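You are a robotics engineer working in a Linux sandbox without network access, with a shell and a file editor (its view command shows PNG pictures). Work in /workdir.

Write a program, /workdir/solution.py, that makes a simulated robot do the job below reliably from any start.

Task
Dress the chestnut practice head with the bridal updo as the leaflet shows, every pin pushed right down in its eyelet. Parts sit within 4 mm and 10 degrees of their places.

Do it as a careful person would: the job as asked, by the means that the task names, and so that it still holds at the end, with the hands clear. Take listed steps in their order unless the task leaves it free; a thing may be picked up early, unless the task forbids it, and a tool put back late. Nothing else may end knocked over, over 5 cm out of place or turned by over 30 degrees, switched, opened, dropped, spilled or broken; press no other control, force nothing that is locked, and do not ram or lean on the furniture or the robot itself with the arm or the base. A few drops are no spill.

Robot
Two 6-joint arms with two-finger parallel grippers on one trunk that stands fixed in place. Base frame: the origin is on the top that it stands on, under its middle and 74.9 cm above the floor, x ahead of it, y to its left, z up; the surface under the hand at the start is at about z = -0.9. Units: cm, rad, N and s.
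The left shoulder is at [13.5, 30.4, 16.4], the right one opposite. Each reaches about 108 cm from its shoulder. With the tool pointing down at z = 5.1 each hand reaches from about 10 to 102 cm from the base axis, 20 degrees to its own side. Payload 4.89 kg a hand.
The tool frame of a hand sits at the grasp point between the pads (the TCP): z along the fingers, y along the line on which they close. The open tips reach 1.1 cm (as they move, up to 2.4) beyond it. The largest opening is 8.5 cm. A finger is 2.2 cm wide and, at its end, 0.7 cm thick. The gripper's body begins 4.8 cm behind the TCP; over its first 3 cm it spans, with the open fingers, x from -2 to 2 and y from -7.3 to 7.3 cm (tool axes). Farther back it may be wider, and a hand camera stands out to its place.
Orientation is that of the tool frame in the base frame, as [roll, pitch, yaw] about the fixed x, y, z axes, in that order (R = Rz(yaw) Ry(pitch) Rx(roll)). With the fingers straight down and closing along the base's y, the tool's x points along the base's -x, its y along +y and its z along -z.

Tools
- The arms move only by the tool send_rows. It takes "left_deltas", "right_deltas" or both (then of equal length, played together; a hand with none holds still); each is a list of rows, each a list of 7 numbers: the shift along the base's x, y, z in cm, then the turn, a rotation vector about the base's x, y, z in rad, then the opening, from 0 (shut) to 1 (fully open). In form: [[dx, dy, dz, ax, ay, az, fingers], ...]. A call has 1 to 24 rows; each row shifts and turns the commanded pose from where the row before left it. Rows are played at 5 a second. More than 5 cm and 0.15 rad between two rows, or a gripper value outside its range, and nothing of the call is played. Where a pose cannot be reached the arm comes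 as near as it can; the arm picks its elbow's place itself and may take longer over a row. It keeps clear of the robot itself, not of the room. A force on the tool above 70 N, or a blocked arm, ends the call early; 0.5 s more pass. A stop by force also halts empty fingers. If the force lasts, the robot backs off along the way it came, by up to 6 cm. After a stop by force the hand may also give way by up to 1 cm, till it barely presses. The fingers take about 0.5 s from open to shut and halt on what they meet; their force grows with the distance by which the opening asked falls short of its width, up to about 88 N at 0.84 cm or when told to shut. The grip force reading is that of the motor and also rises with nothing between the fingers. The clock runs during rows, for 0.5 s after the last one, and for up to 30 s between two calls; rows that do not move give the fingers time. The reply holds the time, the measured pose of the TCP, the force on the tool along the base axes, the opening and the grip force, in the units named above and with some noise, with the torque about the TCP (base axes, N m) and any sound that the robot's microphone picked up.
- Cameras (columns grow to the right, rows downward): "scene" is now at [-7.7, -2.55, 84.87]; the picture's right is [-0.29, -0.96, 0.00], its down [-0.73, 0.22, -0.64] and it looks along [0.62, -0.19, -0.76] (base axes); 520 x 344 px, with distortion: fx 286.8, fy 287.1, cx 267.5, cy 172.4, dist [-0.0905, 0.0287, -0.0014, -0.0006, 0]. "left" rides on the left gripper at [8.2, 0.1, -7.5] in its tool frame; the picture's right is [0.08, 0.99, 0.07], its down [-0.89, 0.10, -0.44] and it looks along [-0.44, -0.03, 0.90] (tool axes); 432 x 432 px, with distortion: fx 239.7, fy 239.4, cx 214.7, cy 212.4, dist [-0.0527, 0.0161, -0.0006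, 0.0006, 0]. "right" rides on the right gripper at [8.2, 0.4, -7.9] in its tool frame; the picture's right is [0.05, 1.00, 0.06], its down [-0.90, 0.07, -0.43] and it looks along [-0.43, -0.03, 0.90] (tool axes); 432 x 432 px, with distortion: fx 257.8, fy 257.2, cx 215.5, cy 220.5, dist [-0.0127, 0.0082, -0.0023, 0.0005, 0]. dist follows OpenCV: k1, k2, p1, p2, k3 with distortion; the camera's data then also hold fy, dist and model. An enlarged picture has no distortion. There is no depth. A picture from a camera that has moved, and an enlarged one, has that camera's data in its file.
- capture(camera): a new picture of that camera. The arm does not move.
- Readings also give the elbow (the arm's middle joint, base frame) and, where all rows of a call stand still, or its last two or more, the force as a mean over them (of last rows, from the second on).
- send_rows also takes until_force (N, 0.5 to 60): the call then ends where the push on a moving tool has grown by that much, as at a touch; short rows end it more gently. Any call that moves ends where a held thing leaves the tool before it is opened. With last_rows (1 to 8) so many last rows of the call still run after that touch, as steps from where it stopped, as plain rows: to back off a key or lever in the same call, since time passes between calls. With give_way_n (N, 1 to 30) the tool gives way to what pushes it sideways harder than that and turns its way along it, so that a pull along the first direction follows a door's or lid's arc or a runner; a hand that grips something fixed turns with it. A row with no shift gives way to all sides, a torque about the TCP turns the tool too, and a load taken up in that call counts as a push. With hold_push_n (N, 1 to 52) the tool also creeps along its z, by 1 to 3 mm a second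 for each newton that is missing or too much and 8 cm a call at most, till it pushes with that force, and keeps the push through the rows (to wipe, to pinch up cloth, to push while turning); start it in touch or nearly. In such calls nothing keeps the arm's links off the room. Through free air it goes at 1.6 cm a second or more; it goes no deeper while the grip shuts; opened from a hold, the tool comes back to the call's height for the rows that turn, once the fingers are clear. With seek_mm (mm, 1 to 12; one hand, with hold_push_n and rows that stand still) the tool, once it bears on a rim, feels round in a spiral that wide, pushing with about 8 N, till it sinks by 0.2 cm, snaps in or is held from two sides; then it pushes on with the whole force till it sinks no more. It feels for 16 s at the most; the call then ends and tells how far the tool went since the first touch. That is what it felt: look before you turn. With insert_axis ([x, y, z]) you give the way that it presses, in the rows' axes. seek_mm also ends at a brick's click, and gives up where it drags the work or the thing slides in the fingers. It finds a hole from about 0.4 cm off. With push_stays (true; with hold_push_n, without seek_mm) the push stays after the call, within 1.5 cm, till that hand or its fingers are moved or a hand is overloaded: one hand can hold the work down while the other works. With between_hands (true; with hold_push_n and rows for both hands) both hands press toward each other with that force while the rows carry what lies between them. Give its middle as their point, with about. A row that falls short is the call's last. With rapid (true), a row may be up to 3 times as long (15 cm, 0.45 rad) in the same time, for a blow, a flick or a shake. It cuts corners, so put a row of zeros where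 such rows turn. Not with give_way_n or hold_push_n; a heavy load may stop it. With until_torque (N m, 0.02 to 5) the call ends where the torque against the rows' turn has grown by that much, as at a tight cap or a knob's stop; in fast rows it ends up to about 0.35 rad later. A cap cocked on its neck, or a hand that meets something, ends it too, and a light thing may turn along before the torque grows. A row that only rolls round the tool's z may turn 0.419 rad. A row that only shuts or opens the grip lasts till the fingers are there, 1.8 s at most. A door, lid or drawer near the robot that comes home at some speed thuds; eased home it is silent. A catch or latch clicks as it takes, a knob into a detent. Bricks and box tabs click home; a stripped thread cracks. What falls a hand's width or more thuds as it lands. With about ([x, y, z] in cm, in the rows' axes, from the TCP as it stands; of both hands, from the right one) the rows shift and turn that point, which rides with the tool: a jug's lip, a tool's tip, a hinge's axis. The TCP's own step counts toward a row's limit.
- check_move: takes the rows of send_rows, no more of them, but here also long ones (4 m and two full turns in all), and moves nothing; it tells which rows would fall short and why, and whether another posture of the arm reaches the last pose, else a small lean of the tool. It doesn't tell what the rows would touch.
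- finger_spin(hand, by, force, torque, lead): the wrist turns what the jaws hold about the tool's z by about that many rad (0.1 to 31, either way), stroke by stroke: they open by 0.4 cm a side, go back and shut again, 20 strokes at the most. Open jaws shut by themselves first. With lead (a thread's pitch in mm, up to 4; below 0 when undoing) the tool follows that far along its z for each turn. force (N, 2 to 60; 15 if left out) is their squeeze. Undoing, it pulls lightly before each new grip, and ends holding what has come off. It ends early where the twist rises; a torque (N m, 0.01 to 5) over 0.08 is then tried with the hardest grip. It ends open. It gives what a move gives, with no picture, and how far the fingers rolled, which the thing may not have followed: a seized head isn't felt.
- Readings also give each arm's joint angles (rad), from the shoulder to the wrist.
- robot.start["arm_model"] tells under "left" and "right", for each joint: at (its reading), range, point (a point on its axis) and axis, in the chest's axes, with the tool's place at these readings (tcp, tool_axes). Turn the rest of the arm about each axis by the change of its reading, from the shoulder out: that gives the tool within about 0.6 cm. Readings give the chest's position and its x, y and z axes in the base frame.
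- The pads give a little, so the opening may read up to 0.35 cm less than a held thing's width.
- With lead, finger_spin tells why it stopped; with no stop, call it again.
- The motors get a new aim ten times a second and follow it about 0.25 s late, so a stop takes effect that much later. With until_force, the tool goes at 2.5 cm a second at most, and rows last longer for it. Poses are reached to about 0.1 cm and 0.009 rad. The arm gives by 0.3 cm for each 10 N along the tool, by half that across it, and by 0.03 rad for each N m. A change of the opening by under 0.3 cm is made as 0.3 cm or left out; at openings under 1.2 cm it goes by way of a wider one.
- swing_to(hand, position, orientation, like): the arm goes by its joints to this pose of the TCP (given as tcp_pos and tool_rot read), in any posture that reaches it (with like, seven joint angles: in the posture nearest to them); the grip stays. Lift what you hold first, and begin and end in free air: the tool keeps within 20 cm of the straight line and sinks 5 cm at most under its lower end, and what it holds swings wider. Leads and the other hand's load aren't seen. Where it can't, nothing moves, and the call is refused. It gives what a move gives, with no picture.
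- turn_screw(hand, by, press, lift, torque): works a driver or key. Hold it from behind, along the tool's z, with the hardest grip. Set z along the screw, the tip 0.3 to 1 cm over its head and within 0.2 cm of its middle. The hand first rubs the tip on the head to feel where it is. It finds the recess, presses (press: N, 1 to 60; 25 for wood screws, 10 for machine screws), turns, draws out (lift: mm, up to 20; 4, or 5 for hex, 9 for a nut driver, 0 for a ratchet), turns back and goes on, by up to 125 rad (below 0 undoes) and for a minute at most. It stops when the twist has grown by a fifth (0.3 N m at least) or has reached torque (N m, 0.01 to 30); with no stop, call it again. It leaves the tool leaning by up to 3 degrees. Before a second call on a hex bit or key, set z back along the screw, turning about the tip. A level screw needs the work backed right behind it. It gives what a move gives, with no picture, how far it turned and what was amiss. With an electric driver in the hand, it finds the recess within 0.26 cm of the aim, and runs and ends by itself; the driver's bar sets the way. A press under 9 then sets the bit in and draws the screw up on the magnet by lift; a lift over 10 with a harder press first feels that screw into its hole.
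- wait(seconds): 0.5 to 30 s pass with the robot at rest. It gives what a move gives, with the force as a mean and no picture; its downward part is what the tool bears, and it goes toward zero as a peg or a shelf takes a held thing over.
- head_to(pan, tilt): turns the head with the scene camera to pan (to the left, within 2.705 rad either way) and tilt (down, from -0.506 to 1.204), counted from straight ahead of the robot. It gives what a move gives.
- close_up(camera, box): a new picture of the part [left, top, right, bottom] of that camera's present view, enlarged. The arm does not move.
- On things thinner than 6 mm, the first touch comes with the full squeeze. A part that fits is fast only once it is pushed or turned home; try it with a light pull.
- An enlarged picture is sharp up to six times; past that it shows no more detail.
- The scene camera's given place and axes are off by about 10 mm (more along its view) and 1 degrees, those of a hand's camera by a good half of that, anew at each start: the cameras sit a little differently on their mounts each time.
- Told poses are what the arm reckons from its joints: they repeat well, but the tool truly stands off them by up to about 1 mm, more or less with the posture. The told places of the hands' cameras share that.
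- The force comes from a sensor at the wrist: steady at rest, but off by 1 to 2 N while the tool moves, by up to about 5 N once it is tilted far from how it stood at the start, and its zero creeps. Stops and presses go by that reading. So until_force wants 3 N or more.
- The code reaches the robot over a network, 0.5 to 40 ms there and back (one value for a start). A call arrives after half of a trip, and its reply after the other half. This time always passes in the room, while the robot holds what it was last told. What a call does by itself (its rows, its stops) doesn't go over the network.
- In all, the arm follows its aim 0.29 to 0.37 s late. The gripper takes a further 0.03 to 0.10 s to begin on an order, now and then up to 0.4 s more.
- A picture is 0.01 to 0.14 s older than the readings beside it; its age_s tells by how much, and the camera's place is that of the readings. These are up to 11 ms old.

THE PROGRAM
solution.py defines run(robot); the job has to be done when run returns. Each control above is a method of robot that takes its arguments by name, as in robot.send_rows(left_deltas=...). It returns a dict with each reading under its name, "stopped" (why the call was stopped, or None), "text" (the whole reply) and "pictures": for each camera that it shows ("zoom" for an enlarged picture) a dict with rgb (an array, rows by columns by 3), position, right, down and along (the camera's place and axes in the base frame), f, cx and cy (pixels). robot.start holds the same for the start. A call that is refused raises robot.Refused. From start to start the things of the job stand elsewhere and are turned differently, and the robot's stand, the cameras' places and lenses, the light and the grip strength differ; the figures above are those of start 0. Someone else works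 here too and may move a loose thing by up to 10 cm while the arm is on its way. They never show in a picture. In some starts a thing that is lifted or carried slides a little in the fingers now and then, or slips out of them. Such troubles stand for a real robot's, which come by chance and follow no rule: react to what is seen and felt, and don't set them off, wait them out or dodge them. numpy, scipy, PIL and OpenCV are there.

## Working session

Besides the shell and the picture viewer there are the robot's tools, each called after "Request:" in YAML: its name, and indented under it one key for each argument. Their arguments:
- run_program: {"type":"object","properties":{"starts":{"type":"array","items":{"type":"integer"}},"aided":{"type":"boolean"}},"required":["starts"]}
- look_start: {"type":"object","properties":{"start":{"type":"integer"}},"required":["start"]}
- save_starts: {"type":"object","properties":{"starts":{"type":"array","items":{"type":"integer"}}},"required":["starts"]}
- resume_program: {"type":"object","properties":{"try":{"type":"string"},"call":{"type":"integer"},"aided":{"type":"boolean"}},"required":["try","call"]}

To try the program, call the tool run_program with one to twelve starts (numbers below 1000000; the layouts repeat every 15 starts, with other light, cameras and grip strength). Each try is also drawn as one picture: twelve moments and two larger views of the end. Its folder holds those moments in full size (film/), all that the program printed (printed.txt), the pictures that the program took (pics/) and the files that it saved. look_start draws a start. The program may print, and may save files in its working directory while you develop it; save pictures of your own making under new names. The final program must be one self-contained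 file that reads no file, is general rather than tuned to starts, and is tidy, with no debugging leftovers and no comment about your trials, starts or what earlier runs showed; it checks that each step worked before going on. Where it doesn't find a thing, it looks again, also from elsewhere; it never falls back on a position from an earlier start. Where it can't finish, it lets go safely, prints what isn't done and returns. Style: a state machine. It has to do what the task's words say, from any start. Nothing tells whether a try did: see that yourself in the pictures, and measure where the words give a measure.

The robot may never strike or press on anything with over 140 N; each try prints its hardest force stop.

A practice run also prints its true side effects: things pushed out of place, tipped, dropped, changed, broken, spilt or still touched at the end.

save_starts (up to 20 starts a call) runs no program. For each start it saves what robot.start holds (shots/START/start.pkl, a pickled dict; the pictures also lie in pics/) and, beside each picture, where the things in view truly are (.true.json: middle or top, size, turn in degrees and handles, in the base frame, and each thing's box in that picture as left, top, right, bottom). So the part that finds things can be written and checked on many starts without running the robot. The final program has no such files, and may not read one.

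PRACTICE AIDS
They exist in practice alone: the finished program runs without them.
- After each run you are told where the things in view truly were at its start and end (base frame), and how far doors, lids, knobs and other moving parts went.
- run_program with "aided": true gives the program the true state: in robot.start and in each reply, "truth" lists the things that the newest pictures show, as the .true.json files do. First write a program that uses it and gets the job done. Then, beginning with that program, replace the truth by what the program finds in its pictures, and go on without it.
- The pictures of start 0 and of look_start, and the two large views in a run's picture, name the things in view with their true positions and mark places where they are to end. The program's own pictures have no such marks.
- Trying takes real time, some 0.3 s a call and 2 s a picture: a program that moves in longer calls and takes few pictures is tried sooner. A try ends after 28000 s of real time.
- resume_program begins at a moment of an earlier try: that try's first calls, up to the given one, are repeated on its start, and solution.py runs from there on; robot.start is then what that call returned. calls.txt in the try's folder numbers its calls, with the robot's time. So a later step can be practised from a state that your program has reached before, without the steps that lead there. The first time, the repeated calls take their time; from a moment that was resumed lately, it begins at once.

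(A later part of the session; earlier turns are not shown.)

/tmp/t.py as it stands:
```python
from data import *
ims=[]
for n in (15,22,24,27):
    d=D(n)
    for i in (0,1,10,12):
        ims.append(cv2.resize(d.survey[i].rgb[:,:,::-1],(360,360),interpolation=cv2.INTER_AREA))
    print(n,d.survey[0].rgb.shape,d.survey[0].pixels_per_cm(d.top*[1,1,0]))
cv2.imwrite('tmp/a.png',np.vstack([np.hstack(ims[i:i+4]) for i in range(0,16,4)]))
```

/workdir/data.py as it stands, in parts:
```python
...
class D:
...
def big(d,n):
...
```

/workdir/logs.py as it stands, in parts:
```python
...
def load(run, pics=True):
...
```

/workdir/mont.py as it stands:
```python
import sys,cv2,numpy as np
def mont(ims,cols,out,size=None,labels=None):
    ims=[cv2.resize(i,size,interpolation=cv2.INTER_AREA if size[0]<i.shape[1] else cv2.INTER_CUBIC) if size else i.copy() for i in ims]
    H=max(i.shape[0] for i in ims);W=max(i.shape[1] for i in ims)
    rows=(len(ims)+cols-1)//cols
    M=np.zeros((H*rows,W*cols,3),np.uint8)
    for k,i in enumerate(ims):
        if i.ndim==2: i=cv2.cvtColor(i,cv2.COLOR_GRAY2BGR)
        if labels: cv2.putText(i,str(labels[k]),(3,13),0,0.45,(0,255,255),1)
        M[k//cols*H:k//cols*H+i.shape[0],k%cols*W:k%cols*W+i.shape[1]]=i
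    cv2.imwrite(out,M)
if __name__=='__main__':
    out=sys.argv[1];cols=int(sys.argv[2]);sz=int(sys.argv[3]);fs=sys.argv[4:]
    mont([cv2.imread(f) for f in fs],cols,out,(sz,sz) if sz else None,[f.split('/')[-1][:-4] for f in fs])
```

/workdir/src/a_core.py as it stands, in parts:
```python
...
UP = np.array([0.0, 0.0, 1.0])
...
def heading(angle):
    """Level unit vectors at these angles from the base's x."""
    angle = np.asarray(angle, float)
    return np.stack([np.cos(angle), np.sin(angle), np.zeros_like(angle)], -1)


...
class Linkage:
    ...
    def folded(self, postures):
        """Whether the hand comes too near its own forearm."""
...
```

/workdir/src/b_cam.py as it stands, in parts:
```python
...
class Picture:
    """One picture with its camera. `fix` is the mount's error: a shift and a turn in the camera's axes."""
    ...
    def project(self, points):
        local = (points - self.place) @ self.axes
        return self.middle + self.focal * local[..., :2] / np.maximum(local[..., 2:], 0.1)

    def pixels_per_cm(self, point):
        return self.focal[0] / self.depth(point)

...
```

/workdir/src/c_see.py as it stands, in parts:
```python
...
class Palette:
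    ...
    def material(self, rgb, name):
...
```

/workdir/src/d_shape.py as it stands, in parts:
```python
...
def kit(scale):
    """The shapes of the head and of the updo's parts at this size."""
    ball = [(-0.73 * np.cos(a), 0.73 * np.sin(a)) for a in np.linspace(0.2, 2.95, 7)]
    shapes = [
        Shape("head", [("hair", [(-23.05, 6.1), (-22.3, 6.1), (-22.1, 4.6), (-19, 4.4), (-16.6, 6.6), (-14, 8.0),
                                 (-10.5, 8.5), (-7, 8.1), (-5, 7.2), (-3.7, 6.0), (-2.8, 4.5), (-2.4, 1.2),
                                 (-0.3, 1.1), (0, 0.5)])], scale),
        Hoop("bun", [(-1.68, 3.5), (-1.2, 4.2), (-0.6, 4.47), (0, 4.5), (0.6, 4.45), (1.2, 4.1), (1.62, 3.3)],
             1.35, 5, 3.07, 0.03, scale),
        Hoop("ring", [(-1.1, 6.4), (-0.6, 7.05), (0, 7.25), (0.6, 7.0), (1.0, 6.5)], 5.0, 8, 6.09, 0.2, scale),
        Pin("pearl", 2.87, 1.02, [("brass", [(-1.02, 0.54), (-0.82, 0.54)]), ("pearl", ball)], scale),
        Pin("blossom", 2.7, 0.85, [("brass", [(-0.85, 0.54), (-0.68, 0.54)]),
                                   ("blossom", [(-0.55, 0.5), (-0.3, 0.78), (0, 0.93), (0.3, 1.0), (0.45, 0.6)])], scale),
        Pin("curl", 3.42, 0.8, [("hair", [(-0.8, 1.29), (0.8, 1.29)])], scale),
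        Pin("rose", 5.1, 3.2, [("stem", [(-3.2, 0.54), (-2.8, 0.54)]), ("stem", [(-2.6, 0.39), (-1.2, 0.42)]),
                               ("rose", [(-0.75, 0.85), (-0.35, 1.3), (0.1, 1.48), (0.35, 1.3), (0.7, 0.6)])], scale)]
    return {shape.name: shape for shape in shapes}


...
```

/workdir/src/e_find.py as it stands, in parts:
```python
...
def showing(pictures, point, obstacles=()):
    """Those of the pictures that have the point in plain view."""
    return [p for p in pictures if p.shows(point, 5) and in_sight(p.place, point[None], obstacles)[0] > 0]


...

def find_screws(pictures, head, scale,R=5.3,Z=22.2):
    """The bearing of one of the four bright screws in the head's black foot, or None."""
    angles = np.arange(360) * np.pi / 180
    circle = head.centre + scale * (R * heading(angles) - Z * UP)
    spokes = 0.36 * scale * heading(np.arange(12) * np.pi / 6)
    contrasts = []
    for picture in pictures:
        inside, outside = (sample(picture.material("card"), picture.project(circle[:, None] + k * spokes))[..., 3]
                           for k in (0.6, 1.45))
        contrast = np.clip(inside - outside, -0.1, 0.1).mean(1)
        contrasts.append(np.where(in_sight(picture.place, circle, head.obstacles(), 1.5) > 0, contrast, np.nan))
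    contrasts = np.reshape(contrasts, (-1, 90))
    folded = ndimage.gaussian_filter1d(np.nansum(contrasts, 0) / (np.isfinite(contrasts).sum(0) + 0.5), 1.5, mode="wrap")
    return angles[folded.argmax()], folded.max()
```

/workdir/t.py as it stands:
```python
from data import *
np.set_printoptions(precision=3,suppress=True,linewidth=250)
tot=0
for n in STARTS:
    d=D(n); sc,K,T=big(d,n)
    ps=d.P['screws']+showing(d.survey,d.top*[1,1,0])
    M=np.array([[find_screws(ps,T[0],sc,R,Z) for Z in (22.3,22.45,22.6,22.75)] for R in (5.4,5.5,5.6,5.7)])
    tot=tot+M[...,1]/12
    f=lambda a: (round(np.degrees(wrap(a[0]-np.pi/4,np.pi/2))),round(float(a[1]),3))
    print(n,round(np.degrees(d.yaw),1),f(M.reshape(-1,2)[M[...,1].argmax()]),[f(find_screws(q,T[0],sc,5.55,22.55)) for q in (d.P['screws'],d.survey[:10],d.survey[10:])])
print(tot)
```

```bash
cd /workdir && sed -i 's/for R in (5.4,5.5,5.6,5.7)/for R in (5.7,5.8,5.9,6.0)/; s/5.55,22.55/5.8,22.4/' t.py && python3 t.py | tail -8; cat > t1.py <<'E'
from data import *
ims=[]
for n in (15,21):
    d=D(n); sc,K,T=big(d,n)
    for p in (showing(d.survey,d.top-12*UP)*2)[:4]:
        c=d.top-12*UP; size=400; k=size/(30*p.pixels_per_cm(c)); im=cv2.resize(p.rgb[:,:,::-1],None,fx=k,fy=k)
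        for z,r in T[0].shape.profile:
            cv2.polylines(im,[((p.project(d.top+z*UP+r*heading(np.arange(40)*np.pi/20))+.5)*k-.5).round().astype(np.int32)],True,(255,255,0),1)
        ims.append(cv2.getRectSubPix(im,(size,size),tuple(((p.project(c)+.5)*k).tolist())))
mont(ims,4,'tmp/a.png')
E
python3 t1.py
```

```text
25 11.9 (12, 0.074) [(13, 0.049), (12, 0.073), (11, 0.08)]
26 4.4 (6, 0.08) [(6, 0.059), (6, 0.072), (6, 0.084)]
27 -2.8 (-3, 0.076) [(-3, 0.062), (-2, 0.074), (-4, 0.072)]
28 1.8 (2, 0.079) [(3, 0.058), (2, 0.076), (2, 0.082)]
[[0.071 0.074 0.07  0.059]
 [0.076 0.076 0.069 0.058]
 [0.074 0.072 0.064 0.051]
 [0.066 0.061 0.051 0.034]]
```

View /workdir/tmp/a.png

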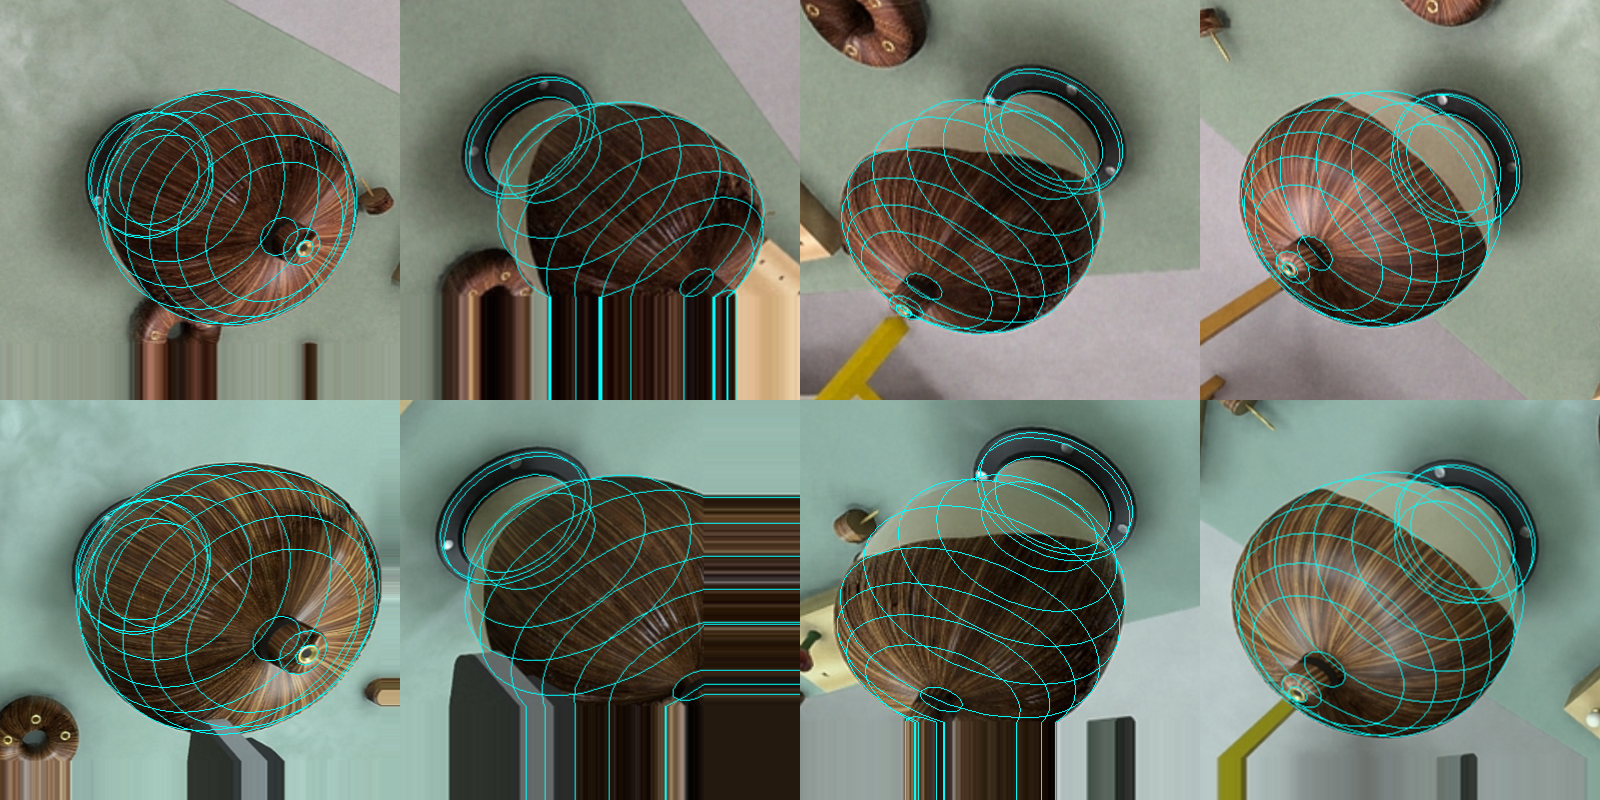

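```bash
cd /workdir && python3 - <<'E'
s=open('src/e_find.py').read()
s=s.replace('def find_screws(pictures, head, scale,R=5.3,Z=22.2):','def find_screws(pictures, head, scale):').replace('(R * heading(angles) - Z * UP)','(5.8 * heading(angles) - 22.4 * UP)')
s=s.replace('return angles[folded.argmax()], folded.max()','return angles[folded.argmax()] if folded.max() > 0.04 else None')
s=s.replace('np.arange(360) * np.pi / 180','np.arange(720) * np.pi / 360').replace('(-1, 90)','(-1, 180)').replace('+ 0.5), 1.5, mode','+ 0.5), 3, mode')
open('src/e_find.py','w').write(s)
s=open('src/d_shape.py').read()
s=s.replace('(-23.05, 6.1), (-22.3, 6.1), (-22.1, 4.6)','(-23.05, 6.55), (-22.4, 6.55), (-22.2, 4.7)').replace('(-2.4, 1.2)','(-2.4, 1.3)').replace('(-0.3, 1.1)','(-0.4, 1.2)')
open('src/d_shape.py','w').write(s)
E
cat > t.py <<'E'
from data import *
L=load('runs/020_start4')+load('runs/021_start4')
P=[l for l in L if l['pic'] is not None and l['n']>0]
print([(l['n'],l['tag'],l['kw'].get('camera')) for l in P])
d=D(19); ims=[]
for l in P[:14]:
    p=Picture(l['pic'],np.zeros(6),d.pal[l['kw']['camera']])
    ims+=[p.rgb[:,:,::-1],(np.nan_to_num(np.dstack([p.material(m)[...,0] for m in ('pearl','brass','hair')]))*255).astype(np.uint8)]
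mont(ims,8,'tmp/a.png',(230,230))
E
python3 t.py
```

```text
[(6, '', 'left'), (15, '', 'left'), (20, '', 'right'), (22, '', 'right'), (24, '', 'left'), (45, '', 'right'), (48, '', 'right'), (50, '', 'right'), (9, 'rose', 'right'), (12, 'rose', 'right'), (16, 'curl', 'right'), (20, 'curl', 'right'), (24, 'leaf', 'right'), (27, 'leaf', 'right'), (31, 'blossom', 'left'), (34, 'blossom', 'left'), (37, 'leaf', 'left'), (40, 'leaf', 'left'), (44, 'head', 'left'), (48, 'head', 'left')]
```

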